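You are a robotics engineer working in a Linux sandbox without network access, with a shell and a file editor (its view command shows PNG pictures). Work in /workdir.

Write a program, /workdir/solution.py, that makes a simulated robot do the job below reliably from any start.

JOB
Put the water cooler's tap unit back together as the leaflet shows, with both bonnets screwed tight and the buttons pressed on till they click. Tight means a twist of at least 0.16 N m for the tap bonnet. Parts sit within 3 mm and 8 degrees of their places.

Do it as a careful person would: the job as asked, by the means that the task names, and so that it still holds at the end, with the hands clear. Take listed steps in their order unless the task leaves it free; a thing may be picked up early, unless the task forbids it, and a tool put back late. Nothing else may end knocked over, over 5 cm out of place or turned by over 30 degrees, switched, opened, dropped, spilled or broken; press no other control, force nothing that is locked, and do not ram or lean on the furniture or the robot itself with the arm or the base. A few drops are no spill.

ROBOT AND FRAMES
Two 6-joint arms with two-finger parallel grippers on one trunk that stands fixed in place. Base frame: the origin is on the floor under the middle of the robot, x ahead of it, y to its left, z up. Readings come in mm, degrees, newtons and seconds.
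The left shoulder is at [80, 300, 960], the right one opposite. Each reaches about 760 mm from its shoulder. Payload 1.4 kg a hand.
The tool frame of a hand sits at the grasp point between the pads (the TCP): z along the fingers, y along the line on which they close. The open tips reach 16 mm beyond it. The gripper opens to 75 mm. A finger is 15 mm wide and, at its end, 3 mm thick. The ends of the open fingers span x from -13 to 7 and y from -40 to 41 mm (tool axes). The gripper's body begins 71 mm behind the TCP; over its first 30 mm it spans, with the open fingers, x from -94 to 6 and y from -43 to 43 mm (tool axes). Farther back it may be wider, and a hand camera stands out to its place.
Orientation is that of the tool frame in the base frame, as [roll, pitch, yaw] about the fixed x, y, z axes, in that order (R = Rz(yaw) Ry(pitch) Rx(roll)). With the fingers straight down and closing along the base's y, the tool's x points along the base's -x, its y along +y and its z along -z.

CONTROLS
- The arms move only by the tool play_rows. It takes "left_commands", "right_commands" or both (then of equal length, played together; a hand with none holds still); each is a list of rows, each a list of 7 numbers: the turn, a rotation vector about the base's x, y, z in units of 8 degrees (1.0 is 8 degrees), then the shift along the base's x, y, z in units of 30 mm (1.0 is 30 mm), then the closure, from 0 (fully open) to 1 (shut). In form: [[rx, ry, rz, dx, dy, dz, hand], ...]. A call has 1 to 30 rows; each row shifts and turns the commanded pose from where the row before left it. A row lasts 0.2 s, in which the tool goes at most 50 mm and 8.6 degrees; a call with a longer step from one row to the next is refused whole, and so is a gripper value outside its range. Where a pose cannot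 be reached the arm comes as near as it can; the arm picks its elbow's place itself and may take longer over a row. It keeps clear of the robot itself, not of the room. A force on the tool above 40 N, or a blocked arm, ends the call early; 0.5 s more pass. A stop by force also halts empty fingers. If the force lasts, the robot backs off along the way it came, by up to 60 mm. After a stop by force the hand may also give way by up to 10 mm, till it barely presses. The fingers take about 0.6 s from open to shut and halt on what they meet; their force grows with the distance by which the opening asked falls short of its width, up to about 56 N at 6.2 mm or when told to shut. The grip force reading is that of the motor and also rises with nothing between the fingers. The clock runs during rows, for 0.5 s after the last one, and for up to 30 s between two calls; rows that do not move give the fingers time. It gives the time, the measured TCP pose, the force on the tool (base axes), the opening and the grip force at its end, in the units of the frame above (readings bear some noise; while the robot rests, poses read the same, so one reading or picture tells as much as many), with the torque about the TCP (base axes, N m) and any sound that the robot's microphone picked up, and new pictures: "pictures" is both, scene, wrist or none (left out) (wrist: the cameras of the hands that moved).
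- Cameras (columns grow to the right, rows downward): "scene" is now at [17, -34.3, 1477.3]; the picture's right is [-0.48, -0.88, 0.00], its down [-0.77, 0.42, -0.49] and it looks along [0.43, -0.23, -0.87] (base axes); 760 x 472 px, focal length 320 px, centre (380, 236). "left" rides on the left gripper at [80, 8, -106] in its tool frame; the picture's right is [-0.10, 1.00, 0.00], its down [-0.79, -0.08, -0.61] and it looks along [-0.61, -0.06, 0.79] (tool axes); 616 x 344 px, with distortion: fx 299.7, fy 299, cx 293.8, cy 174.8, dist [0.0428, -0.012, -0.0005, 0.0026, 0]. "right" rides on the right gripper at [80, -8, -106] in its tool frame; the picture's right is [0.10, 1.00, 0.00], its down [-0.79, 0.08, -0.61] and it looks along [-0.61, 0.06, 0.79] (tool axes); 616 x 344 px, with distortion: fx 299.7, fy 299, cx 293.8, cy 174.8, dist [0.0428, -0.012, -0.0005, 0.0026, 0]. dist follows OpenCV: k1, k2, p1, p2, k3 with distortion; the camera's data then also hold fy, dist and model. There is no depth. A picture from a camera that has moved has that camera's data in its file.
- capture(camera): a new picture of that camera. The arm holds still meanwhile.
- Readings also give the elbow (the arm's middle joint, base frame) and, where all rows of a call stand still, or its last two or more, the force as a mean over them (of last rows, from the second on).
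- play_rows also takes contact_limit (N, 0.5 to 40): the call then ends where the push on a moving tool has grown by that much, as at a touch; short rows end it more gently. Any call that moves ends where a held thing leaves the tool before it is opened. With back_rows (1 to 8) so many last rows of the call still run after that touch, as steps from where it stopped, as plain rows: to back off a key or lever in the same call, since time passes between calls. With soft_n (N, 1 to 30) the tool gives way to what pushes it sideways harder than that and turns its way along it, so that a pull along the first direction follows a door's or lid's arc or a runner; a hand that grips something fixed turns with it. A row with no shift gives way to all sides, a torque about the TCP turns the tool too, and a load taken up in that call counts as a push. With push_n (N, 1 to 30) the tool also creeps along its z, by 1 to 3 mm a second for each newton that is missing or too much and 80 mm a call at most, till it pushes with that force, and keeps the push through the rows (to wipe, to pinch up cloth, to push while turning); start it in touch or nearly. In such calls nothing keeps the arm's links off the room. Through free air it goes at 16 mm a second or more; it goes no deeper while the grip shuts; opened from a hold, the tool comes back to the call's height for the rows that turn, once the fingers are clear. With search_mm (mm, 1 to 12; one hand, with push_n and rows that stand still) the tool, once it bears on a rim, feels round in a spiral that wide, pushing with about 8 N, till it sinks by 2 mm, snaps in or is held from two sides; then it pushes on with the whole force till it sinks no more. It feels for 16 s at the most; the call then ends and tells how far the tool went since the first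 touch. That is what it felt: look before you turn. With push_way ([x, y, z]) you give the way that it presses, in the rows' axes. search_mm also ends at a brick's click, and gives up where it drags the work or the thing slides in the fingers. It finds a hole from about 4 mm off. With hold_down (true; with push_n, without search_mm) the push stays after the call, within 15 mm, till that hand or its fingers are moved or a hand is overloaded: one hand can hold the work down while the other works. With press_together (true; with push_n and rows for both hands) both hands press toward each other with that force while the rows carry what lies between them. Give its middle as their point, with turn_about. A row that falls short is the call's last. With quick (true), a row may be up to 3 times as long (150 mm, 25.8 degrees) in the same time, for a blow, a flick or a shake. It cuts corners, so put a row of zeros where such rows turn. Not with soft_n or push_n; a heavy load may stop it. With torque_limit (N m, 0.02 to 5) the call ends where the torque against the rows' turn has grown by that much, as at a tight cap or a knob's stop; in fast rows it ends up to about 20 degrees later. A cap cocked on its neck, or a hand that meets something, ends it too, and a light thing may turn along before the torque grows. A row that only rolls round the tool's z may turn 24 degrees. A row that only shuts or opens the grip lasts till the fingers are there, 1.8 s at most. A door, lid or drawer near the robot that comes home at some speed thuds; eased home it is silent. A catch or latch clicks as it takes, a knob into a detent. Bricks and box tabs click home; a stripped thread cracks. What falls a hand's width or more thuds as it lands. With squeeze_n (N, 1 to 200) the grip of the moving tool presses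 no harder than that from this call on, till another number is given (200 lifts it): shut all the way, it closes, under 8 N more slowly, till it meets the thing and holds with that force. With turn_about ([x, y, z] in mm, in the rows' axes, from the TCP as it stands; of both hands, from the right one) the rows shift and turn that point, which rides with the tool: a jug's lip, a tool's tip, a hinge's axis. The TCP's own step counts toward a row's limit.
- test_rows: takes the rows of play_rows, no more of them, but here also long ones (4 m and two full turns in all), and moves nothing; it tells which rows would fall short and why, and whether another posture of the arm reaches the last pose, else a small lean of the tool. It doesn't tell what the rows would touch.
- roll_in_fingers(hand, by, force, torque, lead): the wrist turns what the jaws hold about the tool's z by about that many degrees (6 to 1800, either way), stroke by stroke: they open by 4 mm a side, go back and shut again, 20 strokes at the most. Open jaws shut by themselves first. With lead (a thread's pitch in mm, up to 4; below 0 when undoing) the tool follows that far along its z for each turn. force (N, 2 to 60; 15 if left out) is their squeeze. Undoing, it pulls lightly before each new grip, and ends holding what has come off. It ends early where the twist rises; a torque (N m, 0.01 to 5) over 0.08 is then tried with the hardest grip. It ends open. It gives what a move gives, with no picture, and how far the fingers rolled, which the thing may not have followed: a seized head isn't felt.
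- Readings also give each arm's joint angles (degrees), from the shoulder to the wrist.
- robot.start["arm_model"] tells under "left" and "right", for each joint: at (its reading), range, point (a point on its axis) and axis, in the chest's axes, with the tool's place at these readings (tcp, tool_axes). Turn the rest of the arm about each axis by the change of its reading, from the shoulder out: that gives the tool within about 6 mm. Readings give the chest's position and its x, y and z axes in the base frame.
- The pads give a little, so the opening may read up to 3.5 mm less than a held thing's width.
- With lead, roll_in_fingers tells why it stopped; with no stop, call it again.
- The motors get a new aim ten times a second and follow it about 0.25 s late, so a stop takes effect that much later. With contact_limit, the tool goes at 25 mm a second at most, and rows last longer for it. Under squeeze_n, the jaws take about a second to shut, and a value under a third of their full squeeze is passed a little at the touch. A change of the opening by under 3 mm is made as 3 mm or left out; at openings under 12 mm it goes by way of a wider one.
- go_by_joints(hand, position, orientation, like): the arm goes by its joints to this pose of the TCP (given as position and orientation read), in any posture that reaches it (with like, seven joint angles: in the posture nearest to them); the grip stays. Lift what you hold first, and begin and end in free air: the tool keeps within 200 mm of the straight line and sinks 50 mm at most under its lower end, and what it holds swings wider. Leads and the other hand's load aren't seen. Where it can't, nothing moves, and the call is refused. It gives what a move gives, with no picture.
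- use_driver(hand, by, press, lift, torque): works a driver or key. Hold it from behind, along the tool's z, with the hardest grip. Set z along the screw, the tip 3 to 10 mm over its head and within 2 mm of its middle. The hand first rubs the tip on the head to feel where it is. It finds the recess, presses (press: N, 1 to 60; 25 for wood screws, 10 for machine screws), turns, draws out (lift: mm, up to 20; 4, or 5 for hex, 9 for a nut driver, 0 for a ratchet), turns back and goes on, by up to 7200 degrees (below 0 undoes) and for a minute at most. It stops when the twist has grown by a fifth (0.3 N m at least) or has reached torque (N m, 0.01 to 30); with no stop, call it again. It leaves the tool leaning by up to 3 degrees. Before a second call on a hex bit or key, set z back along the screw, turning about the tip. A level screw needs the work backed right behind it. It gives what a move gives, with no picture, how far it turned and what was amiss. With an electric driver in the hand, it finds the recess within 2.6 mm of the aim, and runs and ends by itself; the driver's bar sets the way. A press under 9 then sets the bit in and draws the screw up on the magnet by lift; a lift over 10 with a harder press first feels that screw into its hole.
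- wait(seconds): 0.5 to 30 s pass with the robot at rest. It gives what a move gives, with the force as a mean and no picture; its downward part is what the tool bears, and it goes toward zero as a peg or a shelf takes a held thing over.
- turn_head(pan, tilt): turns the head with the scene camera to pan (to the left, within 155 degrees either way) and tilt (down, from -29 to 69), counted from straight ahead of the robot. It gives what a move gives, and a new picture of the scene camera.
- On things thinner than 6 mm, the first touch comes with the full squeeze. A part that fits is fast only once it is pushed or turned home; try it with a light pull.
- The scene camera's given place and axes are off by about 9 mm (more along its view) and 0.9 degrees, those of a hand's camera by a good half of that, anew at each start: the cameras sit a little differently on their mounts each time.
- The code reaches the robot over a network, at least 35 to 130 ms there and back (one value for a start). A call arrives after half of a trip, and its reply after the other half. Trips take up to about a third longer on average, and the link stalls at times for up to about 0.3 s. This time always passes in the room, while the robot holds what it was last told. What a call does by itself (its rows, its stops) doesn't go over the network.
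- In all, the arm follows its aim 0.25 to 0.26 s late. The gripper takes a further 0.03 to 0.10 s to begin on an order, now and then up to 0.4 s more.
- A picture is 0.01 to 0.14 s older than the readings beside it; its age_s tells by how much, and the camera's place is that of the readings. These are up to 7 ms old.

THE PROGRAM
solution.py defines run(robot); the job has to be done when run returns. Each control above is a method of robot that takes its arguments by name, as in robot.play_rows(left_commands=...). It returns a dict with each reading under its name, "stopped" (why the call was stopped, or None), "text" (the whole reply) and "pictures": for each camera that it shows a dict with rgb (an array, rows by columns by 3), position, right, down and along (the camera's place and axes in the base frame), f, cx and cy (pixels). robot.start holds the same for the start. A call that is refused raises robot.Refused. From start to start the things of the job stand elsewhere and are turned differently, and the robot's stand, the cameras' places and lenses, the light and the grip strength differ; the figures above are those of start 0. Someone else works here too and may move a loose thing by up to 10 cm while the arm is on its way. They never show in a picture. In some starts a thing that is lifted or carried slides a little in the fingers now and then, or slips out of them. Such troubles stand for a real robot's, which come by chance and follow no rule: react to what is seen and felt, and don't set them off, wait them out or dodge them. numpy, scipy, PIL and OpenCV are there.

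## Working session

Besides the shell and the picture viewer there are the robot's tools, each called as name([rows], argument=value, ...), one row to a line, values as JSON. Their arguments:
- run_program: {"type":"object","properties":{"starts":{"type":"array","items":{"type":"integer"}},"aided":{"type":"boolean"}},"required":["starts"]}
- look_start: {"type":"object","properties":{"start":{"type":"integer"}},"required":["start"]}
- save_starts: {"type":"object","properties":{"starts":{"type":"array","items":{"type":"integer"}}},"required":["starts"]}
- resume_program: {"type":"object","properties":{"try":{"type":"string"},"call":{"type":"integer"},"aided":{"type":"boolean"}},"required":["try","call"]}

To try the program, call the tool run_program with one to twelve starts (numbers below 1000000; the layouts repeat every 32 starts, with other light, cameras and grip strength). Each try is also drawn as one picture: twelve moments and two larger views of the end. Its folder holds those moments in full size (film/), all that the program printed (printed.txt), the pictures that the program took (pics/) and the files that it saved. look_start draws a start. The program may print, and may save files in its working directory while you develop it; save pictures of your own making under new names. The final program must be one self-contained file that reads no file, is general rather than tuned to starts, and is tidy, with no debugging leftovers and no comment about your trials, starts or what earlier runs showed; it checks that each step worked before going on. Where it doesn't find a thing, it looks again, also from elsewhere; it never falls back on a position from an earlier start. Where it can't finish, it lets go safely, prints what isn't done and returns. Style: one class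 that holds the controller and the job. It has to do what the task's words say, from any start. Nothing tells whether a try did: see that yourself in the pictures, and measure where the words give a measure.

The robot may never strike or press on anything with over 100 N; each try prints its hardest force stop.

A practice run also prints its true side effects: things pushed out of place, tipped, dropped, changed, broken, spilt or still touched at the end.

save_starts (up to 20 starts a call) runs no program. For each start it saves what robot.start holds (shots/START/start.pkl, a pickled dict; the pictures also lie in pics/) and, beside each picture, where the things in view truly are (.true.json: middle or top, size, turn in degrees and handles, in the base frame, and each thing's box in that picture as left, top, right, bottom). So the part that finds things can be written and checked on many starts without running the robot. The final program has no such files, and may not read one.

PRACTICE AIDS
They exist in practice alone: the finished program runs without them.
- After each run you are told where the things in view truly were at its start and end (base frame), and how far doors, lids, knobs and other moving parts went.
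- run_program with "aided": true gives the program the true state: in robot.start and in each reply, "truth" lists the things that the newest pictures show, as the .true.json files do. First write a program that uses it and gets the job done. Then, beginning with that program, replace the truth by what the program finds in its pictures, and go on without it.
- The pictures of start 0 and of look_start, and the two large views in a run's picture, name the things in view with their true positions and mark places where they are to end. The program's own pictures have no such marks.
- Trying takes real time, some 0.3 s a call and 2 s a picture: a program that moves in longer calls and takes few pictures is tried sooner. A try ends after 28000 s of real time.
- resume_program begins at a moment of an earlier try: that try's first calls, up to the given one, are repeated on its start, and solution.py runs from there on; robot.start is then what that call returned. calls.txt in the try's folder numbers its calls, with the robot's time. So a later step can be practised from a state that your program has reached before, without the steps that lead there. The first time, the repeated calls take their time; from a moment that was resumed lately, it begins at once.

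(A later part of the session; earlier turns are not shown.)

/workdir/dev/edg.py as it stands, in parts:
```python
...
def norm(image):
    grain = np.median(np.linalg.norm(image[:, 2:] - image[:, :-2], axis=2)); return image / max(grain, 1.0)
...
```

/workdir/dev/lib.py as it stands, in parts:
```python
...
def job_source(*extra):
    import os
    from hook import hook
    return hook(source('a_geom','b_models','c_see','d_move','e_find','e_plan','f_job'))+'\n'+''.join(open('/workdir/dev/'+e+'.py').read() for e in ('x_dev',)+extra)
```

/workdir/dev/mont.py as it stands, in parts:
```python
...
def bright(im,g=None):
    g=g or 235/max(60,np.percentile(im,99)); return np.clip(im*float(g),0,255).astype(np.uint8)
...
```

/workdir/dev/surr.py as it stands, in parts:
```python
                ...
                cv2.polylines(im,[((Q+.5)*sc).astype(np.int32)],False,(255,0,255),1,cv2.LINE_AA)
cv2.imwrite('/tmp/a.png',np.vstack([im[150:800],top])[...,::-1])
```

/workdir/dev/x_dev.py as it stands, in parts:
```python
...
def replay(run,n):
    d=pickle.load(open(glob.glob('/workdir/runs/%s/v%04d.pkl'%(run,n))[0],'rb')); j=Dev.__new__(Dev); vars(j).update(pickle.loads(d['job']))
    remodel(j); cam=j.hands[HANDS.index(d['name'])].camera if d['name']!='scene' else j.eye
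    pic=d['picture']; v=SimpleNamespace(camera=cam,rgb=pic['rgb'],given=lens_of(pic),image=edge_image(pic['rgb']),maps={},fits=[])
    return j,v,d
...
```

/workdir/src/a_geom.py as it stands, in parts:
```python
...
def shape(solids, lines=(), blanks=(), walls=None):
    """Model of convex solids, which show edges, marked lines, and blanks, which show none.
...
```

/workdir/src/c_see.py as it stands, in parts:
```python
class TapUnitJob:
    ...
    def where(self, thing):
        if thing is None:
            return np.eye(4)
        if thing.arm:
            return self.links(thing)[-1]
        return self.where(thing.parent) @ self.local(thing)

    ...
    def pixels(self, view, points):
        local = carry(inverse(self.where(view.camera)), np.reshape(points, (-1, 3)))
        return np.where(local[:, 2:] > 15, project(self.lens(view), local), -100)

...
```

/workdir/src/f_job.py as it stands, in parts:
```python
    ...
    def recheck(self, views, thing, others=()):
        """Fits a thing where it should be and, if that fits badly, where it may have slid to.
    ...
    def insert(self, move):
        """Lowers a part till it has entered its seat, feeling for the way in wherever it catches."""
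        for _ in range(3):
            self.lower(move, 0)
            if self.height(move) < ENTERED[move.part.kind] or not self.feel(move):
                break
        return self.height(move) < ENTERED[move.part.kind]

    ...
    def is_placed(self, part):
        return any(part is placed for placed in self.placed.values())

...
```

```bash
cd /workdir && cat src/c_see.py && cat dev/lib.py dev/offl.py && cat dev/x_e8.py && grep -n "def striping" -A25 src/a_geom.py src/b_models.py
```

```text
class TapUnitJob:
    """Controller and job. One Kalman filter holds the arms' errors and every thing's pose."""

    def __init__(self, robot):
        self.robot, self.surveyed, self.leeway, self.setbacks = robot, False, 0, []
        self.to_do, self.tries, self.placed = list(STEPS), Counter(), {}
        self.set_up_beliefs(robot.start)
        self.set_up_motion(robot.start)

    # ------------------------------------------------------------ what is known

    def set_up_beliefs(self, start):
        self.state, self.doubt, self.things = np.zeros(0), np.zeros((0, 0)), []
        self.head = self.add_thing('head', None, None, np.eye(4), [0] * 7)
        self.eye = self.add_thing('scene', None, self.head, np.eye(4), [0.8 * DEG] * 3 + [7, 7, 10, 0.006])
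        self.add_thing('plate', MOUNT_PLATE, None, np.eye(4), [0] * 7)
        self.mat = self.add_thing('mat', MAT, None, shift(390, 0, TABLE), [0] * 7)
        self.unit = self.add_thing('unit', UNIT, self.mat, np.eye(4), [0] * 7)
        for frame, corners in SURROUNDINGS:
            self.things.append(SimpleNamespace(name='room', model=shape([corners]), parent=self.mat, frame=frame,
                                               known=True, states=self.head.states, arm=False))
        self.parts = [self.add_thing(name, SHAPES[name.split()[-1]], self.mat, np.eye(4), [0] * 7) for name in PARTS]
        for part in self.parts:
            part.kind, part.known, part.doubted = part.name.split()[-1], False, False
            part.home, part.misses, part.lead = None, [], 0
            part.drags = part.failures = part.searches = 0
        self.hands = [self.add_hand(name, side, start) for name, side in zip(HANDS, (1, -1))]

    def add_states(self, spreads):
        first, count = len(self.state), len(spreads)
        self.state = np.r_[self.state, np.zeros(count)]
        self.doubt = np.pad(self.doubt, (0, count))
        self.doubt[first:, first:] = np.diag(np.square(spreads))
        return np.arange(first, first + count)

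    def add_thing(self, name, model, parent, frame, spreads):
        """Its states: turn and shift in the parent's axes, and the error of its size or lens."""
        thing = SimpleNamespace(name=name, model=model, parent=parent, frame=frame, known=model is not None,
                                states=self.add_states(spreads), arm=False)
        self.things.append(thing)
        return thing

    def add_hand(self, name, side, start):
        """Its states: each joint's fixed error, its drift with the posture, and the shoulder's shift."""
        hand = SimpleNamespace(name=name, side=side, shoulder=np.array([60, 300 * side, 960.0]), arm=True, held=None,
                               states=self.add_states([*JOINT_ERROR, *DRIFT, 2, 2, 2]))
        frames, link = forward(hand.shoulder, TRUED_POSTURE), np.eye(15)
        link[12:, :6] = -joint_twists(frames, frames[-1, :3, 3])[3:]
        own = np.ix_(hand.states, hand.states)
        self.doubt[own] = link @ self.doubt[own] @ link.T
        reading = self.tool_reading(hand, start)
        hand.joints, hand.opening, hand.lash = backward(hand.shoulder, reading), start[name + '_opening'], 0
        mount = inverse(reading) @ camera_pose(start['pictures'][name])
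        hand.mount = mount
        hand.camera = self.add_thing(name, None, hand, mount, [0.5 * DEG] * 3 + [4, 4, 5.5, 0.004])
        hand.fingers = [self.add_thing('finger', model, hand, np.eye(4), [0, 0, 0, 0, 0.15, 0, 0])
                        for model in FINGERS]
        for model in (PALM, STALK):
            self.add_thing('body', model, hand, np.eye(4), [0] * 7)
        self.note_posture(hand, reading, hand.opening)
        return hand

    @staticmethod
    def tool_reading(hand, reply):
        axes = Rotation.from_euler('xyz', reply[hand.name + '_orientation'], degrees=True).as_matrix()
        return pose(axes, reply[hand.name + '_position'])

    def note_posture(self, hand, reading, opening):
        joints = backward(hand.shoulder, reading)
        if np.isnan(joints).any():
            joints = hand.joints
        moved = np.abs(joints - hand.joints)
        keep = np.exp(-np.linalg.norm(moved) / (60 * DEG) - 0.04 * np.minimum(moved / (0.3 * DEG), 1))
        drift = hand.states[6:12]
        self.state[drift] *= keep
        self.doubt[drift] *= keep[:, None]
        self.doubt[:, drift] *= keep
        self.doubt[drift, drift] += (1 - keep ** 2) * DRIFT ** 2
        frames = forward(hand.shoulder, joints)
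        hand.lash = (hand.lash + hand.joints - joints).clip(-BACKLASH, BACKLASH)
        hand.joints, hand.opening = joints, opening
        hand.flex = -FLEX * joint_twists(frames, carry(frames[-1], HAND_MASS_CENTRE))[5]
        for finger, side in zip(hand.fingers, (1, -1)):
            finger.frame = shift(y=side * opening / 2)

    def joint_error(self, hand):
        return self.state[hand.states[:6]] + self.state[hand.states[6:12]] + hand.flex + hand.lash

    def true_joints(self, hand):
        return hand.joints + self.joint_error(hand)

    def base(self, hand):
        return hand.shoulder + self.state[hand.states[12:]]

    def links(self, hand, joints=None):
        return forward(self.base(hand), self.true_joints(hand) if joints is None else joints)

    def where(self, thing):
        if thing is None:
            return np.eye(4)
        if thing.arm:
            return self.links(thing)[-1]
        return self.where(thing.parent) @ self.local(thing)

    def local(self, thing):
        change = self.state[thing.states]
        return pose(turn(change[:3]) @ thing.frame, thing.frame[:3, 3] + change[3:6])

    def twists(self, thing):
        """How a thing's true pose changes with the states."""
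        if thing is None:
            return np.zeros((6, len(self.state)))
        if thing.arm:
            out = self.twists(None)
            out[:, thing.states[:12]] = np.tile(joint_twists(self.links(thing), 0), 2)
            out[3:, thing.states[12:]] = np.eye(3)
            return out
        out, axes = self.twists(thing.parent), self.where(thing.parent)[:3, :3]
        out[:3, thing.states[:3]] = out[3:, thing.states[3:6]] = axes
        out[3:, thing.states[:3]] = skew(self.where(thing)[:3, 3]) @ axes
        return out

    def put(self, thing, parent, frame, turns, shifts, about=None):
        """Believe afresh that a thing is at this world pose and rides with this parent."""
        thing.parent, thing.frame, thing.known = parent, inverse(self.where(parent)) @ frame, True
        self.state[thing.states] = self.doubt[thing.states] = self.doubt[:, thing.states] = 0
        self.loosen(thing, turns, shifts, about)

    def loosen(self, thing, turns, shifts, about=None):
        """Adds doubt in the parent's frame: turns in degrees about a point, and shifts. A round part has no spin."""
        spread = np.eye(6)
        if about is not None:
            spread[3:, :3] = skew(about - self.local(thing)[:3, 3])
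        spread = spread * np.r_[np.ones(3) * turns * DEG, np.ones(3) * shifts]
        if thing.model.radius < 50:
            axis = self.local(thing)[:3, 2]
            spread[:3] -= np.outer(axis, axis @ spread[:3])
        self.doubt[np.ix_(thing.states[:6], thing.states[:6])] += spread @ spread.T

    # ------------------------------------------------------------ fitting models to pictures

    def open_view(self, name, picture):
        if name == 'scene':
            camera, self.head.frame = self.eye, camera_pose(picture)
        else:
            hand = self.hands[HANDS.index(name)]
            camera = hand.camera
            self.note_posture(hand, camera_pose(picture) @ inverse(hand.mount), hand.opening)
        return SimpleNamespace(camera=camera, rgb=picture['rgb'], given=lens_of(picture),
                               image=edge_image(picture['rgb']), maps={})

    def lens(self, view):
        zoom = 1 + self.state[view.camera.states[6]]
        return SimpleNamespace(**{**vars(view.given), 'focal': view.given.focal * zoom})

    def pixels(self, view, points):
        local = carry(inverse(self.where(view.camera)), np.reshape(points, (-1, 3)))
        return np.where(local[:, 2:] > 15, project(self.lens(view), local), -100)

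    def covered(self, view, points, owner=None):
        """Which world points lie behind a known thing or an arm."""
        eye, out = self.where(view.camera)[:3, 3], np.zeros(len(points), bool)
        for thing in self.things:
            if thing.known and not (thing.model is STALK and thing.parent is view.camera.parent):
                back = inverse(self.where(thing))
                margin = -0.25 if thing is owner else 0.8
                out[~out] = hidden(thing.model.walls, carry(back, eye), carry(back, points[~out]), margin)
        for hand in self.hands:
            if view.camera is not hand.camera:
                rays, centres = (eye - points)[:, None], arm_balls(self.links(hand))
                along = (((centres - points[:, None]) * rays).sum(2) / (rays ** 2).sum(2)).clip(0, 1)
                miss = np.linalg.norm(points[:, None] + along[..., None] * rays - centres, axis=2)
                out |= (miss < ARM_BALLS[:, 4]).any(1)
        return out

    def trace(self, view, thing):
        """Edge points of a thing that the picture should show."""
        frame, lens = self.where(thing), self.lens(view)
        placed = inverse(self.where(view.camera)) @ frame
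        marks = outline(thing.model, lens, placed, 2.5 if thing.model.radius < 80 else 4.0)
        points = carry(frame, marks.points)
        marks = subset(marks, in_picture(lens, self.pixels(view, points), 4) & (points[:, 2] > TABLE - 3))
        return subset(marks, ~self.covered(view, carry(frame, marks.points), thing))

    def linearise(self, traces):
        """Pixels and normals of traced edges, and how they move: pixels = rates @ gains @ states."""
        pixels, normals, rates, gains = [], [], [], []
        for number, (view, thing, marks) in enumerate(traces):
            frame, lens = self.where(thing), self.lens(view)
            swell = (marks.points - thing.model.middle) @ frame[:3, :3].T / thing.model.radius
            points = carry(frame, marks.points) + swell * self.state[thing.states[6]]
            here, moves = self.pixels(view, points), pixel_rates(lens, self.where(view.camera), points)
            normal = unit(self.pixels(view, points + 0.1 * marks.way @ frame[:3, :3].T) - here)[:, ::-1] * [1, -1]
            rate = np.zeros((len(points), 2, 8 * len(traces)))
            own = [moves, moves[..., 3:] @ swell[..., None], here - lens.centre]
            rate[:, :, 8 * number:8 * number + 8] = np.dstack(own)
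            gain = np.vstack([self.twists(thing) - self.twists(view.camera), np.zeros((2, len(self.state)))])
            gain[6, thing.states[6]] = gain[7, view.camera.states[6]] = 1
            for pile, item in zip((pixels, normals, rates, gains), (here, normal, rate, gain)):
                pile.append(item)
        return [np.concatenate(pile) for pile in (pixels, normals, rates, gains)]

    def trace_all(self, views, group):
        """The traces of all things in all pictures, and for each point the number of its trace."""
        traces = [(view, thing, self.trace(view, thing)) for view, thing in product(views, group)]
        traces = [trace for trace in traces if len(trace[2].points)]
        return traces, np.repeat(np.arange(len(traces)), [len(marks.points) for _, _, marks in traces])

    @staticmethod
    def blurred_maps(view, blur):
        if not view.maps:
            view.maps[0] = np.array(edge_maps(view.image), np.float16)
        if blur not in view.maps:
            view.maps[blur] = np.array([(cv2.GaussianBlur(m, (0, 0), blur) - cv2.blur(m, (8 * blur + 1,) * 2))
                                        * np.sqrt(blur) for m in view.maps[0].astype(np.float32)], np.float16)
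        return view.maps[blur]

    def search(self, views, group, random):
        """Anneal random guesses over all that the doubt allows; gives the best change of state."""
        traces, owners = self.trace_all(views, group)
        if len(owners) < 12:
            return 0
        pixels, normals, rates, gains = self.linearise(traces)
        some = np.linspace(0, len(pixels) - 1, min(len(pixels), 220)).astype(int)
        pixels, rates, owners = pixels[some], rates[some], owners[some]
        bins = np.round(np.arctan2(normals[some, 1], normals[some, 0]) * 8 / np.pi).astype(int) % 8
        values, vectors = np.linalg.eigh(self.doubt)
        root = vectors * np.sqrt(values.clip(0))
        moves, sizes, ways = np.linalg.svd(rates.reshape(2 * len(pixels), -1) @ gains @ root, full_matrices=False)
        count = min(int((sizes > 0.8 * np.sqrt(len(pixels))).sum()), 8)
        if not count:
            return 0
        moves, spread = (moves * sizes)[:, :count].T.astype(np.float32), sizes[:count] / np.sqrt(len(pixels))
        guesses = 1.2 * random.standard_normal((int(np.clip(60 * np.prod(spread.clip(1.5) / 1.5), 400, 8000)), count))
        for blur in (4, 4, 4, 2, 2, 2, 1, 1, 1)[0 if spread[0] > 6 else 4:]:
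            spots = (pixels + 0.5 + (guesses @ moves).reshape(len(guesses), -1, 2)).astype(int)
            merit = 0
            for number, (view, _, _) in enumerate(traces):
                column, row = spots[:, owners == number].clip(0, view.given.size - 1).T
                edges = self.blurred_maps(view, blur)[bins[owners == number, None], row, column]
                merit += edges.sum(0, float) / len(pixels)
            best = guesses[np.argsort(0.002 * (guesses ** 2).sum(1) - merit)[:15 * blur]]
            step = np.minimum(0.6 * blur / spread, 0.6)
            guesses = np.vstack([best, np.repeat(best, 20, 0) + step * random.standard_normal((20 * len(best), count))])
        return root @ ways[:count].T @ best[0]

    def refine(self, views, group, prior, reaches):
        """Pulls the state onto the nearest edges. Gives the share of them found and the doubt removed."""
        traces, owners = self.trace_all(views, group)
        if len(owners) < 12:
            return SimpleNamespace(support=-1, state=prior)
        for reach in reaches:
            pixels, normals, rates, gains = self.linearise(traces)
            offsets, strength = np.hstack([
                find_edges(view.image, pixels[owners == number], normals[owners == number], reach)
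                for number, (view, _, _) in enumerate(traces)])
            rates, spread = np.einsum('na,nak->nk', normals, rates), self.doubt @ gains.T
            wanted, left = offsets + rates @ gains @ (self.state - prior), offsets
            trust = strength ** 4 / (strength ** 4 + 2.5 ** 4) / 0.5 ** 2 / (1 + np.bincount(owners) / 30)[owners]
            for scale in (reach / 2, reach / 3, reach / 3):
                weighted = rates.T * trust / (1 + (left / scale) ** 2) ** 2
                gain = spread @ np.linalg.inv(np.eye(len(gains)) + weighted @ rates @ gains @ spread)
                self.state = prior + gain @ weighted @ wanted
                left = wanted - rates @ gains @ (self.state - prior)
        return SimpleNamespace(support=np.mean((np.abs(left) < 0.8) & (strength > 1.6)), state=self.state,
                               learnt=gain @ weighted @ rates @ spread.T)

    def fit(self, views, group, need=0.55, tries=1):
        """Matches things to pictures and learns from them if the share of edges found reaches need.

        Returns that share, or -1 where the pictures can't show them.
        """
        sizes = [thing.states[6] for thing in group]
        self.state[sizes] = self.doubt[sizes] = self.doubt[:, sizes] = 0
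        self.doubt[sizes, sizes] = 0.25 ** 2
        prior, matches = self.state, []
        for attempt in range(tries):
            start = best.state if attempt % 3 else prior
            self.state = start
            self.state = start + self.search(views, group, np.random.default_rng(attempt))
            matches.append(self.refine(views, group, prior, (6, 5, 4, 3, 3, 2, 1.6)[0 if attempt % 2 else 4:]))
            best = max(matches, key=lambda match: match.support)
            if best.support > 0.82:
                break
        self.state = prior
        if best.support >= need:
            self.state = best.state
            self.doubt -= (best.learnt + best.learnt.T) / 2
        return best.support
import sys,pickle,time
sys.path.insert(0,'/workdir/dev')
from mont import load,mont,bright
import numpy as np
np.set_printoptions(precision=2,suppress=True,linewidth=220)
def source(*names): return ''.join(open('/workdir/src/'+n+'.py').read() for n in names)
def overlay(view,fits,sc=2,flip=True):
    import cv2
    im=cv2.resize(bright(view.rgb),None,fx=sc,fy=sc,interpolation=cv2.INTER_CUBIC)
    for pixels,normals,offsets,left,strength in fits:
        for p,n,o,l,s in zip(pixels,normals,offsets,left,strength):
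            c=(0,255,0) if abs(l)<.8 and s>1.6 else (255,0,255) if s>1.6 else (255,160,0)
            u=((p+n*(o-l)+.5)*sc-.5); cv2.circle(im,tuple((u*8).astype(int).tolist()),8 if sc<3 else 12,c,-1,cv2.LINE_AA,3)
    return np.ascontiguousarray(im[::-1,::-1]) if flip and view.camera.name!='scene' else im
def plot(Y,w=1500,h=300,labels=None,lim=None,grid=0.5):
    import cv2
    Y=np.array(Y,float); im=np.full((h,w,3),255,np.uint8); lo,hi=lim or (np.nanmin(Y),np.nanmax(Y))
    fy=lambda v:int(h-14-(v-lo)/(hi-lo+1e-9)*(h-24)); fx=lambda i:int(40+i*(w-50)/max(1,len(Y)-1))
    for g in np.arange(np.ceil(lo/grid)*grid,hi,grid): cv2.line(im,(40,fy(g)),(w,fy(g)),(210,210,210),1); cv2.putText(im,f'{g:.1f}',(2,fy(g)+4),0,.4,(0,0,0),1)
    C=[(255,0,0),(0,160,0),(0,0,255),(230,160,0),(200,0,200),(0,190,190),(0,0,0)]
    for k in range(Y.shape[1]):
        P=np.array([(fx(i),fy(v)) for i,v in enumerate(Y[:,k])]); cv2.polylines(im,[P],False,C[k%7],1,cv2.LINE_AA)
        for p in P: cv2.circle(im,tuple(p.tolist()),2,C[k%7],-1)
    for i,l in enumerate(labels or []): cv2.putText(im,l,(fx(i)-3,h-2),0,.4,(0,0,0),1)
    return im
def job_source(*extra):
    import os
    from hook import hook
    return hook(source('a_geom','b_models','c_see','d_move','e_find','e_plan','f_job'))+'\n'+''.join(open('/workdir/dev/'+e+'.py').read() for e in ('x_dev',)+extra)
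import sys,re,json; sys.path.insert(0,'/workdir/dev')
from lib import *
exec(job_source())
def log(*a): print(*a)
def pics(run):
    fs=glob.glob(f'/workdir/runs/{run}/pics/*.png'); out=[]
    for f in fs:
        n,name=os.path.basename(f)[:-4].split('_'); out.append((int(n),name,f))
    return sorted(out)
def pic(f):
    d=json.load(open(f[:-4]+'.json')); d['rgb']=cv2.imread(f)[...,::-1].copy(); return d
def rebuild(run,start):
    st=pickle.load(open('/workdir/shots/%d/start.pkl'%(start%32),'rb')); P=pics(run)
    st['pictures']={name:pic(f) for n,name,f in P if n==0}
    class R: start=st; Refused=Exception
    j=Dev(Wrap(R)); j.flush=lambda *a:0; j.shots=[]
    for h in j.hands: j.note_posture(h,forward(h.shoulder,np.array([40*h.side,3,88,72,0,0])*DEG)[-1],75)
    j.find_mat(j.open_view('scene',pic([f for n,name,f in P if name=='scene'][1]))); j.loosen(j.mat,0,(6,6,0))
    for n,name,f in P:
        if 4<n<40 and name!='scene':
            v=j.open_view(name,pic(f)); h=v.camera.parent; j.fit([v],h.fingers); s=j.fit([v],[j.unit,j.mat],.76,12); j.chart(v)
            j.note_posture(h,forward(h.shoulder,np.array([40*h.side,3,88,72,0,0])*DEG)[-1],75)
    return j,P
def see(j,P,n):
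    _,name,f=[p for p in P if p[0]==n][0]
    for h in j.hands: j.note_posture(h,forward(h.shoulder,np.array([40*h.side,3,88,72,0,0])*DEG)[-1],75)
    v=j.open_view(name,pic(f)); j.recheck([v],j.unit,[j.mat]); return j.chart(v)
if __name__=='__main__':
    j,P=rebuild('046_start329',329); print(j.where(j.mat)[:3,3]); p=[p for p in j.parts if p.kind=='bonnet'][0]
    V=[see(j,P,n) for n in (588,591,593,595)]; F=j.locate(V,p,RESTS['bonnet'])
    for n in (595,604,591):
        v=see(j,P,n); j.confirm(v,p,F[1][1],RESTS['bonnet']); print(j.middle(p),j.where(p)[:3,2]); p.known=False
KEEP=True
RUN='048_start416'; PUSH=11
def tip_plunger(j,side,push):
    p=j.placed['plunger',side]; j.park_both()
    ways=j.ways_to_take(p,j.where(p)); m=j.best_move(p,ways,j.ways_to_seat(p,side),side); h=m.hand
    j.approach(h,p,m.spin@m.grasp.hold,24)
    here=j.where(h); j.glide(h,here@shift(y=12-3.5+push),learn=False,stride=2); j.robot.wait(seconds=1)
    j.glide(h,here@shift(y=3),learn=False,stride=2); j.set_opening(h,50); j.withdraw(h); log('TIPPED')
def ledge(j):
    m=j.fetch('spring',-1); h=m.hand; p=m.part; j.park(j.other(h))
    home=j.where(j.unit)@shift(-41.5,55*h.side,12.2)
    ways=j.ways_to_take(p,home); best=ways.get((h.name,m.number)); log('ledge ways',len(ways),best and best[0])
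    m.side=None; m.target=inverse(j.where(j.mat))@best[1]; j.lay_down(m); log('ON LEDGE',j.state_of(p))
    j.put(p,j.mat,j.where(j.unit)@shift(-30,0,200),0,0); p.known=False; p.home=None
def run(robot):
    j=thaw(robot,RUN,'spring1'); j.to_do=STEPS[7:]; j.tries=Counter()
    def go():
        tip_plunger(j,1,PUSH)
        j.assemble(STEPS[7:8])
        ledge(j)
        j.assemble(STEPS[8:9])
    guarded(j,go)
src/a_geom.py:341:def striping(rgb, lens, model, placed):
src/a_geom.py-342-    """How strongly a picture is striped along the axis of a model, within its outline."""
src/a_geom.py-343-    corners = project(lens, carry(placed, 0.75 * model.corners + 0.25 * model.middle)).clip(0, lens.size - 1)
src/a_geom.py-344-    inside = cv2.fillConvexPoly(np.zeros(rgb.shape[:2], np.uint8), cv2.convexHull(corners.round().astype(np.int32)), 1)
src/a_geom.py-345-    step = 1.5 * unit(np.diff(project(lens, carry(placed, [0 * Z, 2 * model.middle])), axis=0))
src/a_geom.py-346-    shades = cv2.GaussianBlur(np.log(rgb.astype(np.float32).mean(2) + 10), (0, 0), 0.5)
src/a_geom.py-347-    before, here, after = sample(shades, np.argwhere(inside)[:9999, ::-1] + np.array([-step, 0 * step, step]))
src/a_geom.py-348-    return np.median(np.abs(before + after - 2 * here))
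src/a_geom.py-349-
src/a_geom.py-350-
src/a_geom.py-351-def edge_maps(image):
src/a_geom.py-352-    """For eight directions, how clearly an edge with that normal runs through each pixel."""
src/a_geom.py-353-    dx, dy = (cv2.Sobel(image, cv2.CV_32F, *order) / 4 for order in ((1, 0), (0, 1)))
src/a_geom.py-354-    a, b = (cv2.GaussianBlur(v.sum(2), (0, 0), 0.8) for v in (dx * dx - dy * dy, 2 * dx * dy))
src/a_geom.py-355-    power = cv2.GaussianBlur((dx * dx + dy * dy).sum(2), (0, 0), 0.8)
src/a_geom.py-356-    clear = np.hypot(a, b) + 1e-6
src/a_geom.py-357-    strength = clear / (power + 2.0) * power ** 0.25 / (power ** 0.25 + 1)
src/a_geom.py-358-    return [strength * np.maximum((a * np.cos(t) + b * np.sin(t)) / clear, 0).astype(np.float32) ** 2
src/a_geom.py-359-            for t in np.arange(8, dtype=np.float32) * np.float32(np.pi / 4)]
```

```bash
cd /workdir && ls runs/052_start416 | grep -v '^v[0-9]' | head -30; ls runs/052_start416 | grep -c '^v'; grep -n -i "confirm\|Trouble\|locate" runs/052_start416/dev.txt | cut -c1-220 | head -70
```

```text
calls.txt
ck_plunger1.pkl
ck_spring-1.pkl
ck_spring1.pkl
dev.txt
film
film.png
lags.pkl
log.pkl
o0596.jpg
o0600.jpg
o0603.jpg
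o0616.jpg
o0618.jpg
o0620.jpg
o0628.jpg
o0630.jpg
o0633.jpg
o0634.jpg
o0635.jpg
o0636.jpg
o0641.jpg
o0643.jpg
o0651.jpg
o0656.jpg
o0659.jpg
o0661.jpg
o0671.jpg
o0673.jpg
o0676.jpg
130
21:   TROUBLE #636 the plunger no longer sits
111:  locate 2 spring [(0.7, [564.0, -28.0, 759.0]), (0.5, [618.0, -212.0, 759.0])]
112:  confirm False ['0.46', '0.45', '0.45', '0.40', '0.37', '0.29'] spring@mat [-22.8  88.4  19.4] ax[-49.6  28.7] y150.0 d[ 51.7 139.4  13.4] t90
113:  confirm False ['0.52', '0.52', '0.47', '0.43', '0.39', '0.38'] spring@mat [ 31.6 -98.4  20.7] ax[-5.4 56.9] y92.7 d[112.9 -43.3  15.2] t90
115:  locate 4 spring [(1.4, [513.0, -168.0, 746.0]), (0.6, [670.0, -10.0, 749.0])]
116:  confirm False ['0.66', '0.66', '0.60', '0.58', '0.53', '0.53'] spring@mat [-95.6 -49.6   6.4] ax[ 49.6 -28.6] y-30.0 d[-6.  -7.3  0.4] t90
117:  confirm False ['0.65', '0.65', '0.65', '0.50', '0.46', '0.44'] spring@mat [ 74.5 106.4   6.4] ax[ 0.6 57.3] y90.0 d[  74.6   61.6 -193.6] t0
118:  locate 9 spring [(0.8, [515.0, -171.0, 749.0]), (0.6, [375.0, -484.0, 749.0])]
119:  confirm False ['0.62', '0.62', '0.56', '0.49', '0.45', '0.43'] spring@mat [-83.6 -60.5   6.4] ax[-39.3  41.7] y120.0 d[-7.3 -7.7  0.4] t90
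120:  confirm False ['0.62', '0.62', '0.60', '0.58', '0.57', '0.57'] spring@mat [-206.6 -373.7    6.4] ax[-57.3   0.3] y180.0 d[-214.9 -427.2 -193.6] t0
121:  locate 14 spring [(0.8, [511.0, -168.0, 746.0]), (0.5, [679.0, -229.0, 746.0])]
122:  confirm False ['0.62', '0.62', '0.59', '0.59', '0.51', '0.48'] spring@mat [-80.7 -59.    6.4] ax[-47.5  32.1] y150.0 d[-1.  -3.4  0.4] t90
123:  confirm False ['0.53', '0.53', '0.50', '0.48', '0.48', '0.46'] spring@mat [  60.6 -102.1    6.4] ax[57.3  0.7] y0.0 d[155.8 -52.5   0.4] t90
124:  locate 19 spring [(0.8, [511.0, -169.0, 746.0])]
125:  confirm False ['0.65', '0.65', '0.64', '0.59', '0.58', '0.56'] spring@mat [-94.1 -48.    6.4] ax[ 52.1 -23.7] y-25.7 d[ 0.1 -1.2  0.4] t90
126:  locate 23 spring [(0.8, [511.0, -169.0, 746.0])]
127:  confirm True ['0.69', '0.69', '0.63', '0.59', '0.58', '0.57'] spring@mat [-78.  -47.8   6.4] ax[-39.2 -41.8] y-119.9 d[ 2.6 -3.2  0.4] t90
133:  TROUBLE #865 the spring has moved
140:  TROUBLE #880 the fingers missed the spring
142:  locate 4 spring [(0.8, [684.0, -4.0, 746.0]), (0.8, [520.0, -171.0, 749.0])]
143:  confirm False ['0.47', '0.47', '0.44', '0.42', '0.41', '0.17'] spring@mat [ 91.8 115.2   6.4] ax[-49.6  28.6] y150.0 d[161.9 160.5   0.4] t90
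144:  confirm True ['0.72', '0.70', '0.59', '0.56', '0.56', '0.56'] spring@mat [-81.6 -34.8   6.4] ax[ 18.1 -54.4] y-90.0 d[-2.  -1.9  0.4] t90
148:  TROUBLE #899 the spring has moved
152:  TROUBLE #904 the spring has moved
155:  locate 2 spring [(0.9, [563.0, -28.0, 759.0]), (0.5, [575.0, -214.0, 759.0])]
156:  confirm False ['0.67', '0.67', '0.58', '0.55', '0.54', '0.47'] spring@mat [-35.   79.9  18.9] ax[37.9 42.9] y-125.7 d[ 42.6 131.1  12.5] t90
157:  confirm False ['0.64', '0.62', '0.42', '0.38', '0.36', '0.35'] spring@mat [-15.1 -86.4  19.4] ax[-28.7 -49.6] y-120.0 d[ 52.6 -49.2  13.4] t90
159:  locate 4 spring [(1.5, [521.0, -167.0, 746.0]), (0.6, [671.0, -10.0, 749.0])]
160:  confirm False ['0.68', '0.68', '0.64', '0.62', '0.56', '0.50'] spring@mat [-69.9 -51.8   6.4] ax[-57.3   0.4] y-180.0 d[-1.6 -3.2  0.4] t90
161:  confirm False ['0.64', '0.62', '0.57', '0.54', '0.54', '0.45'] spring@mat [ 70.5 124.7   6.4] ax[ -1.8 -57.3] y-90.2 d[  74.6   63.6 -193.6] t0
162:  locate 9 spring [(1.1, [521.0, -167.0, 746.0]), (0.7, [672.0, 3.0, 749.0])]
163:  confirm True ['0.70', '0.70', '0.67', '0.59', '0.59', '0.57'] spring@mat [-72.  -52.8   6.4] ax[-36.3  44.3] y119.9 d[-0.5 -1.4  0.4] t90
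```

```bash
cd /workdir && cat dev/x_dev.py | head -120; sed -n 108,175p runs/052_start416/dev.txt | cut -c1-200; ls runs/052_start416 | grep '^v' | tr '\n' ' '
```

```text
import pickle,time,os,sys,traceback,glob
np.set_printoptions(precision=1,suppress=True,linewidth=220,legacy='1.25')
NAMES={'drip pan':'pan','drip float':'float','drip grille':'grille','tap seal':'seal','tap plunger':'plunger','tap spring':'spring','tap bonnet':'bonnet','blue tap button':'blue','grey tap button':'grey','cooler tap unit':'unit'}
KEEP=False; LOG=[None]; DEPTH=[0]; SIX=np.array([57.3,57.3,57.3,1,1,1])
def log(*a):
    if LOG[0] is None: LOG[0]=open('dev.txt','w')
    print(' '*DEPTH[0],*a,file=LOG[0],flush=True)
class Wrap:
    def __init__(s,robot,n=0): s.r=robot; s.start=robot.start; s.Refused=robot.Refused; s.n=n; s.truth=list(robot.start.get('truth',[])); s.log=[]; s.lags=[]; s.last=robot.start; s.seen={}
    def __getattr__(s,k):
        f=getattr(s.r,k)
        def g(**a):
            try: r=f(**a)
            except s.Refused as e: log('REFUSED',k,e); raise
            s.n+=1
            if s.n>2400: raise TimeoutError('too many calls')
            if r.get('truth') and r.get('pictures'):
                s.truth=r['truth']
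            if 'time_s' in r: s.last=r
            s.log.append((s.n,k,a,{q:v for q,v in r.items() if q not in('pictures','arm_model')}))
            odd=[l for l in r.get('text','').split('\n') if l and not l.startswith(('left','right','time_s','chest','head pan','taken','truth','stops so far'))]
            if odd and k not in('capture','turn_head'): log('!#%d'%s.n,' | '.join(odd)[:200])
            return r
        return g
def truth_frame(t):
    k=NAMES[t['name']]; c=np.array(t['centre'],float); yaw=t.get('yaw',0)*DEG
    if k=='unit': return shift(*c[:2],740)@turn(Z*(yaw+np.pi/2))@shift(-16.5)
    if k=='bonnet' and abs(t.get('tilt',0))>45: return shift(*c)@turn(Z*yaw)@turn(-Y*np.pi/2)@shift(z=-23)
    return shift(c[0],c[1],t['foot_top_z'][0])@turn(Z*(yaw+np.pi/2)*(k in('pan','grille')))
class Dev(TapUnitJob):
    shots=None; note=''
    def open_view(s,name,picture):
        v=super().open_view(name,picture); v.fits=[]; v.n=s.robot.n; v.note=s.note
        if s.shots is None: s.shots=[]
        s.flush(); s.shots.append(v)
        if KEEP: pickle.dump(dict(name=name,picture=picture,job=s.freeze(),truth=s.robot.truth,note=s.note),open('v%04d.pkl'%v.n,'wb'))
        return v
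    def flush(s,keep=1):
        if not keep: pickle.dump(s.robot.log,open('log.pkl','wb')); pickle.dump(s.robot.lags,open('lags.pkl','wb'))
        while s.shots and len(s.shots)>keep:
            v=s.shots.pop(0); g=235/max(60,np.percentile(v.rgb[::4,::4],99))
            im=cv2.resize(cv2.convertScaleAbs(v.rgb,alpha=float(g)),None,fx=2,fy=2,interpolation=cv2.INTER_CUBIC)
            for pixels,normals,offsets,left,strength,ok in {f[-1][:4]:f for f in sorted(v.fits,key=lambda f:float(f[-1].split(':')[1]))}.values():
                for u,l,st in zip((((pixels+normals*(offsets-left)[:,None]+.5)*2-.5)*8).astype(int).tolist(),left,strength):
                    cv2.circle(im,u,7,(0,255,0) if abs(l)<.8 and st>1.6 else (255,0,255) if st>1.6 else (255,160,0),-1,cv2.LINE_AA,3)
            if v.camera.name!='scene': im=np.ascontiguousarray(im[::-1,::-1])
            cv2.putText(im,'%d %s %s %s'%(v.n,v.camera.name,v.note,' '.join(f[-1] for f in v.fits))[:110],(6,24),0,.7,(255,255,0),2)
            cv2.imwrite('o%04d.jpg'%v.n,im[...,::-1],[1,85])
    def report_fit(s,views,group,traces,owners,pixels,normals,offsets,left,strength,support):
        for view in views:
            k=np.array([t[0] is view for t in traces])[owners]
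            if k.any(): view.fits.append((pixels[k],normals[k],offsets[k],left[k],strength[k],'%s:%.2f'%(group[0].name[:4],min(.99,np.mean((abs(left[k])<.8)&(strength[k]>1.6))))))
    def freeze(s):
        return pickle.dumps({k:v for k,v in vars(s).items() if k not in('robot','shots','reply')})
    def checkpoint(s,tag):
        open('ck_%s.pkl'%tag,'wb').write(pickle.dumps((s.robot.n,s.freeze()))); log('CHECKPOINT',tag,'call',s.robot.n,'t',s.robot.last.get('time_s'),'cpu %.0f'%time.process_time())
    def sd(s,thing,rel=None,at=(0,0,0)):
        J=s.twists(thing)-s.twists(rel); p=carry(s.where(thing),at); J=np.vstack([J[:3]/DEG,J[3:]-skew(p)@J[:3]]); return np.sqrt(np.diag(J@s.doubt@J.T).clip(0))
    def true_of(s,p):
        c=carry(s.where(p),p.model.middle); T=[t for t in s.robot.truth if NAMES.get(t['name'])==p.name.split()[0]]
        if not T: return ''
        t=min(T,key=lambda t:np.linalg.norm(t['centre']-c)); U=[t for t in s.robot.truth if t['name']=='cooler tap unit']; u=(s.where(s.unit)-truth_frame(U[0]))[:3,3] if U and np.linalg.norm((c-s.where(s.unit)[:3,3])[:2])<80 else 0
        return 'd%s t%s'%(c-t['centre']-u,t.get('tilt'))
    def state_of(s,p):
        F=inverse(s.where(s.unit))@s.where(p); return '%s@%s %s ax%s y%.1f %s'%(p.name,p.parent.name,F[:3,3],F[:2,2]/DEG,azimuth(F[:3,0])/DEG,s.true_of(p))
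    def study(s,part,hands,guide=None,pivots=False):
        r=super().study(part,hands,guide,pivots); V=s.shots[-len(hands):]
        log('#%d'%V[-1].n,' '.join(v.camera.name[0].upper()+' '+' '.join(f[-1][:2]+f[-1][-2:] for f in v.fits if f[-1][:4]!='fing') for v in V),'' if r else 'UNSEEN',s.state_of(part)); return r
    def force(s,h): r=s.reply; return 'F%s T%s op %.1f'%(np.array(r[h.name+'_force']),np.array2string(np.array(r[h.name+'_torque']),precision=2),h.opening)
    def settle(s,hand,goal,about=(0,0,0),allowed=(1,1,1.5,.7,.7,1),tries=8,**o):
        n=s.robot.n; DEPTH[0]+=100; r=super().settle(hand,goal,about,allowed,tries,**o); DEPTH[0]-=100
        if s.robot.n>n: log('settle',s.robot.n-n,s.miss(hand,goal,about)*SIX,'' if r else 'FAIL')
        return r
    def follow(s,hand,path,learn=True,lead=0,**o):
        P=np.array([s.true_joints(hand),*path]); way=np.tanh(np.diff(P,axis=0)[-1]/(.03*DEG))*(np.ptp(P,axis=0)>.1*DEG); sag,fr,q0=hand.sag.copy(),hand.friction.copy(),hand.joints.copy()
        r=super().follow(hand,path,learn,lead,**o)
        s.robot.lags.append(dict(n=s.robot.n,hand=hand.name,way=way,learn=learn,done=r,span=np.ptp(P,axis=0),sag=sag,fr=fr,q0=q0,q=hand.joints.copy(),aim=backward(hand.shoulder,hand.command),err=P[-1]-s.true_joints(hand)))
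        return r
    def nudge(s,hand,goal,about,allowed,**o):
        r=super().nudge(hand,goal,about,allowed,**o)
        if DEPTH[0]<100: log('nudge #%d'%s.robot.n,s.miss(hand,goal,about)*SIX,'h %.1f'%s.height(hand.move) if hand.held else '',s.force(hand))
        return r
    def press(s,hand,force,point,**o):
        r=super().press(hand,force,point,**o)
        if hand.held: log('press',force,'h %.1f'%s.height(hand.move),s.force(hand),s.sounds)
        return r
    def twist(s,hand,part,angle,step,limit):
        n=len(s.robot.log); r=super().twist(hand,part,angle,step,limit); q=s.robot.log[-2][3]; U=s.local(s.unit)
        log('twist #%d %.0f of %.0f'%(s.robot.n,r[0]/DEG,angle/DEG),r[1],q[hand.name+'_force'],q[hand.name+'_torque'],'unit',U[:2,3],'%.1f'%(azimuth(U[:3,0])/DEG)); return r
    def find_way(s,hand,goal,wanted):
        t=time.process_time(); r=super().find_way(hand,goal,wanted)
        if not r or wanted<20 or time.process_time()-t>3: log('travel',hand.name,wanted,len(r) if r else 'NONE',s.links(hand,goal)[-1,:3,3],'%.0fs'%(time.process_time()-t))
        return r
    def locate(s,views,part,rests):
        r=super().locate(views,part,rests); log('locate',len(views),part.name,[(round(m,1),carry(f,part.model.middle).round().tolist()) for m,f in r]); return r
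    def plan(s,parts,side):
        t=time.process_time(); m=super().plan(parts,side)
        if m.pull is not None: log('PLAN drag',m.part.name,m.hand.name,m.pull,'rating %.1f'%m.rating,(s.where(m.part)@m.hold)[:3,2],m.tip,'%.0fs'%(time.process_time()-t)); return m
        T=m.target
        log('PLAN',m.part.name,m.side,m.hand.name,'grasp',m.number,'lean',m.grasp.lean,'rating %.1f'%m.rating,'to',T[:3,3],T[:3,2],'%.0fs'%(time.process_time()-t)); return m
    def plan_strokes(s,part):
        r=super().plan_strokes(part); log('STROKES',r[0].name,r[1].lean,r[2]/DEG,r[3]/DEG); return r
    def insist(s,c,trouble):
        if not c: log('TROUBLE #%d'%s.robot.n,trouble)
        super().insist(c,trouble)
    def install(s,name,side):
        s.note=name; s.checkpoint('%s%d'%(name.split()[0],side)); super().install(name,side); log('INSTALLED' if (name,side) not in s.to_do else 'FAILED',name,side)
def _assemble(s,steps):
    s.to_do=list(steps); s.tries=Counter(); TapUnitJob.run(s)
Dev.assemble=_assemble
def traced(name):
    base=getattr(TapUnitJob,name)
    def f(s,*a,**k):
        log('>',name,'#%d'%s.robot.n); DEPTH[0]+=1
        try: return base(s,*a,**k)
        finally: DEPTH[0]-=1
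    setattr(Dev,name,f)
def _home(s,move):
    part=move.part; r=TapUnitJob.is_home(s,move); c=s.low_edge(move).T
    log('HOME' if r else 'NOTHOME',part.kind,'behind',c[0],'above',c[1],s.state_of(move.guide) if move.guide else ''); return r
 CHECKPOINT spring-1 call 788 t 1454.9 cpu 21
 > search_seat #789
 > search_shelf #794
  locate 2 spring [(0.7, [564.0, -28.0, 759.0]), (0.5, [618.0, -212.0, 759.0])]
  confirm False ['0.46', '0.45', '0.45', '0.40', '0.37', '0.29'] spring@mat [-22.8  88.4  19.4] ax[-49.6  28.7] y150.0 d[ 51.7 139.4  13.4] t90
  confirm False ['0.52', '0.52', '0.47', '0.43', '0.39', '0.38'] spring@mat [ 31.6 -98.4  20.7] ax[-5.4 56.9] y92.7 d[112.9 -43.3  15.2] t90
 > hunt #804
  locate 4 spring [(1.4, [513.0, -168.0, 746.0]), (0.6, [670.0, -10.0, 749.0])]
  confirm False ['0.66', '0.66', '0.60', '0.58', '0.53', '0.53'] spring@mat [-95.6 -49.6   6.4] ax[ 49.6 -28.6] y-30.0 d[-6.  -7.3  0.4] t90
  confirm False ['0.65', '0.65', '0.65', '0.50', '0.46', '0.44'] spring@mat [ 74.5 106.4   6.4] ax[ 0.6 57.3] y90.0 d[  74.6   61.6 -193.6] t0
  locate 9 spring [(0.8, [515.0, -171.0, 749.0]), (0.6, [375.0, -484.0, 749.0])]
  confirm False ['0.62', '0.62', '0.56', '0.49', '0.45', '0.43'] spring@mat [-83.6 -60.5   6.4] ax[-39.3  41.7] y120.0 d[-7.3 -7.7  0.4] t90
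  confirm False ['0.62', '0.62', '0.60', '0.58', '0.57', '0.57'] spring@mat [-206.6 -373.7    6.4] ax[-57.3   0.3] y180.0 d[-214.9 -427.2 -193.6] t0
  locate 14 spring [(0.8, [511.0, -168.0, 746.0]), (0.5, [679.0, -229.0, 746.0])]
  confirm False ['0.62', '0.62', '0.59', '0.59', '0.51', '0.48'] spring@mat [-80.7 -59.    6.4] ax[-47.5  32.1] y150.0 d[-1.  -3.4  0.4] t90
  confirm False ['0.53', '0.53', '0.50', '0.48', '0.48', '0.46'] spring@mat [  60.6 -102.1    6.4] ax[57.3  0.7] y0.0 d[155.8 -52.5   0.4] t90
  locate 19 spring [(0.8, [511.0, -169.0, 746.0])]
  confirm False ['0.65', '0.65', '0.64', '0.59', '0.58', '0.56'] spring@mat [-94.1 -48.    6.4] ax[ 52.1 -23.7] y-25.7 d[ 0.1 -1.2  0.4] t90
  locate 23 spring [(0.8, [511.0, -169.0, 746.0])]
  confirm True ['0.69', '0.69', '0.63', '0.59', '0.58', '0.57'] spring@mat [-78.  -47.8   6.4] ax[-39.2 -41.8] y-119.9 d[ 2.6 -3.2  0.4] t90
 PLAN spring -1 right grasp 13 lean -70 rating 11.3 to [  0.  -52.1 192. ] [0. 0. 1.] 3s
 > take #859
  #862 R un79 sp33 sp56  spring@mat [-79.6 -49.2   6.4] ax[-41.8 -39.2] y-120.2 d[ 0.6 -4.1  0.4] t90
  settle 1 [ 0.1 -0.  -0.  -0.3 -0.9  0.8] 
  #865 R un74 un88 sp35 sp38 UNSEEN spring@mat [-79.4 -45.1   6.4] ax[-42.3 -38.7] y-120.9 d[ 0.6 -4.1  0.4] t90
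  TROUBLE #865 the spring has moved
 PLAN spring -1 right grasp 12 lean -50 rating 7.4 to [  0.  -52.1 192. ] [0. 0. 1.] 3s
 > take #867
  #870 R un68 un75 sp35 sp52  spring@mat [-78.  -44.7   6.4] ax[-41.7 -39.3] y-121.0 d[ 2.  -3.8  0.4] t90
  #872 R un73 un81 sp46 sp43  spring@mat [-78.5 -44.7   6.3] ax[-41.8 -39.2] y-121.1 d[ 1.7 -4.   0.3] t90
  #874 R un76 sp46 sp54  spring@mat [-78.3 -45.2   6.3] ax[-41.8 -39.2] y-121.1 d[ 1.  -4.6  0.3] t90
  settle 3 [-0.3  0.5  0.3 -0.2  0.1 -0.3] 
  TROUBLE #880 the fingers missed the spring
 > hunt #882
  locate 4 spring [(0.8, [684.0, -4.0, 746.0]), (0.8, [520.0, -171.0, 749.0])]
  confirm False ['0.47', '0.47', '0.44', '0.42', '0.41', '0.17'] spring@mat [ 91.8 115.2   6.4] ax[-49.6  28.6] y150.0 d[161.9 160.5   0.4] t90
  confirm True ['0.72', '0.70', '0.59', '0.56', '0.56', '0.56'] spring@mat [-81.6 -34.8   6.4] ax[ 18.1 -54.4] y-90.0 d[-2.  -1.9  0.4] t90
 PLAN spring -1 right grasp 10 lean 65 rating 8.8 to [  0.  -52.1 192. ] [0. 0. 1.] 3s
 > take #895
  #899 R un81 sp32 sp62  spring@mat [-55.5 -48.9   6.4] ax[ 17.7 -54.5] y-90.1 d[ 18.7 -12.1   0.4] t90
  TROUBLE #899 the spring has moved
 PLAN drag spring right [-20.1 -34.8   0. ] rating 14.1 [ 0.7  0.3 -0.6] [  6.3 -22.3  15.9] 5s
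 > drag #901
  #904 R un69 un76 sp25 UNSEEN spring@mat [-55.5 -48.9   6.4] ax[ 17.7 -54.5] y-90.1 d[ 18.6 -12.    0.4] t90
  TROUBLE #904 the spring has moved
 > search_seat #905
 > search_shelf #910
  locate 2 spring [(0.9, [563.0, -28.0, 759.0]), (0.5, [575.0, -214.0, 759.0])]
  confirm False ['0.67', '0.67', '0.58', '0.55', '0.54', '0.47'] spring@mat [-35.   79.9  18.9] ax[37.9 42.9] y-125.7 d[ 42.6 131.1  12.5] t90
  confirm False ['0.64', '0.62', '0.42', '0.38', '0.36', '0.35'] spring@mat [-15.1 -86.4  19.4] ax[-28.7 -49.6] y-120.0 d[ 52.6 -49.2  13.4] t90
 > hunt #919
  locate 4 spring [(1.5, [521.0, -167.0, 746.0]), (0.6, [671.0, -10.0, 749.0])]
  confirm False ['0.68', '0.68', '0.64', '0.62', '0.56', '0.50'] spring@mat [-69.9 -51.8   6.4] ax[-57.3   0.4] y-180.0 d[-1.6 -3.2  0.4] t90
  confirm False ['0.64', '0.62', '0.57', '0.54', '0.54', '0.45'] spring@mat [ 70.5 124.7   6.4] ax[ -1.8 -57.3] y-90.2 d[  74.6   63.6 -193.6] t0
  locate 9 spring [(1.1, [521.0, -167.0, 746.0]), (0.7, [672.0, 3.0, 749.0])]
  confirm True ['0.70', '0.70', '0.67', '0.59', '0.59', '0.57'] spring@mat [-72.  -52.8   6.4] ax[-36.3  44.3] y119.9 d[-0.5 -1.4  0.4] t90
 PLAN spring -1 right grasp 11 lean 90 rating 13.4 to [  0.  -52.1 192. ] [0. 0. 1.] 0s
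 > take #940
  #944 R un43 un77 sp50 sp71  spring@mat [-66.5 -51.7   6.4] ax[-31.   48.2] y119.7 d[ 0.5 -0.6  0.4] t90
  #946 R un83 sp60  spring@mat [-66.7 -52.2   6.4] ax[-30.7  48.4] y119.7 d[ 0.3 -0.6  0.4] t90
  #948 R un84 sp61  spring@mat [-66.9 -52.8   6.4] ax[-30.6  48.4] y119.7 d[ 0.1 -0.9  0.4] t90
  settle 3 [-0.2 -0.2  0.1  0.9  0.2  0.2] 
  #956 R un81 sp63  spring@right [-66.6 -52.9  52.2] ax[-30.8  48.3] y122.9 d[ 0.5 -1.  -0.5] t90
 > mate #956
  #960 R sp65  spring@right [ -0.2 -54.7 243.5] ax[1.5 0.8] y10.0 d[ 1.6 -0.6 -1.9] t177
  > check_below #962
   #964 L un89 pl84 R pl85  plunger@unit [ -0.  -52.  177.1] ax[-0.1 -0.4] y-0.0 d[ 0.5 -0.2  0.6] t0
  #966 L un93 pl90 sp75 sp80 sp70 sp70 sp38 sp65 sp80 sp60 sp36 sp60 R pl88 sp69 sp65 sp71 sp88 sp62 sp60 sp75 sp50 sp82 sp71  spring@right [  1.  -49.9 239.4] ax[-0.6 -0.3] y10.3 d[ 0.5  0.1 -0. ] t1
v0596.pkl v0600.pkl v0603.pkl v0616.pkl v0618.pkl v0620.pkl v0628.pkl v0630.pkl v0633.pkl v0634.pkl v0635.pkl v0636.pkl v0641.pkl v0643.pkl v0651.pkl v0656.pkl v0659.pkl v0661.pkl v0671.pkl v0673.pkl v0676.pkl v0677.pkl v0678.pkl v0679.pkl v0698.pkl v0699.pkl v0702.pkl v0703.pkl v0710.pkl v0712.pkl v0714.pkl v0722.pkl v0725.pkl v0729.pkl v0730.pkl v0731.pkl v0732.pkl v0736.pkl v0737.pkl v0754.pkl v0755.pkl v0758.pkl v0759.pkl v0765.pkl v0767.pkl v0769.pkl v0776.pkl v0779.pkl v0781.pkl v0788.pkl v0793.pkl v0794.pkl v0797.pkl v0799.pkl v0801.pkl v0804.pkl v0806.pkl v0808.pkl v0810.pkl v0812.pkl v0814.pkl v0816.pkl v0818.pkl v0820.pkl v0822.pkl v0824.pkl v0826.pkl v0828.pkl v0830.pkl v0834.pkl v0837.pkl v0839.pkl v0842.pkl v0844.pkl v0846.pkl v0848.pkl v0851.pkl v0854.pkl v0856.pkl v0858.pkl v0862.pkl v0865.pkl v0870.pkl v0872.pkl v0874.pkl v0883.pkl v0886.pkl v0888.pkl v0890.pkl v0892.pkl v0894.pkl v0899.pkl v0904.pkl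 v0909.pkl v0910.pkl v0913.pkl v0915.pkl v0917.pkl v0919.pkl v0921.pkl v0923.pkl v0925.pkl v0927.pkl v0929.pkl v0931.pkl v0933.pkl v0935.pkl v0937.pkl v0939.pkl v0944.pkl v0946.pkl v0948.pkl v0956.pkl v0960.pkl v0963.pkl v0964.pkl v0965.pkl v0966.pkl v0971.pkl v0972.pkl v0981.pkl v0982.pkl v0987.pkl v0988.pkl v0993.pkl v0994.pkl v1009.pkl v1010.pkl v1013.pkl v1014.pkl 
```

```bash
cd /workdir && grep -n "def replay" -A16 dev/x_dev.py dev/lib.py | cut -c1-240; cat > dev/t_lying.py <<'E'
import sys; sys.path.insert(0,'/workdir/dev')
from lib import *
exec(job_source())
def log(*a): pass
run='052_start416'; ims=[]
for n in (812,822,834,844,854,858,892,894,927,937,939):
    try: j,v=replay(run,n)[:2]
    except Exception as e: print(n,e); continue
    p=[p for p in j.parts if p.kind=='spring' and not j.is_placed(p)][0]
    T=[t for t in j.robot.truth if t['name']=='tap spring' and t['centre'][2]<800]
    if not T: print(n,'no truth'); continue
    j.recheck([v],j.unit,[j.mat]); c=np.array(T[0]['centre'],float); u=j.pixels(v,c)[0]
    print(n,v.camera.name,u,T[0].get('yaw'),np.linalg.norm(j.where(v.camera)[:3,3]-c))
    x,y=u.astype(int); im=cv2.copyMakeBorder(bright(v.rgb),60,60,60,60,0)[y+15:y+105,x+15:x+105]
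    if im.shape[:2]==(90,90): ims.append(cv2.putText(cv2.resize(im,None,fx=4,fy=4,interpolation=cv2.INTER_CUBIC),str(n),(4,20),0,.7,(255,255,0),2))
while len(ims)%4: ims.append(0*ims[0])
cv2.imwrite('/tmp/a.png',np.vstack([np.hstack(ims[i:i+4]) for i in range(0,len(ims),4)])[...,::-1])
E
export OMP_NUM_THREADS=1 OPENBLAS_NUM_THREADS=1; rm -f /tmp/a.png; python3 dev/t_lying.py
```

```text
dev/x_dev.py:136:def replay(run,n):
dev/x_dev.py-137-    d=pickle.load(open(glob.glob('/workdir/runs/%s/v%04d.pkl'%(run,n))[0],'rb')); j=Dev.__new__(Dev); vars(j).update(pickle.loads(d['job']))
dev/x_dev.py-138-    remodel(j); cam=j.hands[HANDS.index(d['name'])].camera if d['name']!='scene' else j.eye
dev/x_dev.py-139-    pic=d['picture']; v=SimpleNamespace(camera=cam,rgb=pic['rgb'],given=lens_of(pic),image=edge_image(pic['rgb']),maps={},fits=[])
dev/x_dev.py-140-    return j,v,d
dev/x_dev.py-141-def guarded(j,f):
dev/x_dev.py-142-    try: f()
dev/x_dev.py-143-    except Exception: traceback.print_exc(file=sys.stdout); log(traceback.format_exc())
dev/x_dev.py-144-    j.flush(0); print('calls',j.robot.n,'cpu %.0f'%time.process_time())Traceback (most recent call last):
  File "/workdir/dev/t_lying.py", line 10, in <module>
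    T=[t for t in j.robot.truth if t['name']=='tap spring' and t['centre'][2]<800]
                  ^^^^^^^
AttributeError: 'Dev' object has no attribute 'robot'. Did you mean: 'foot'?
```

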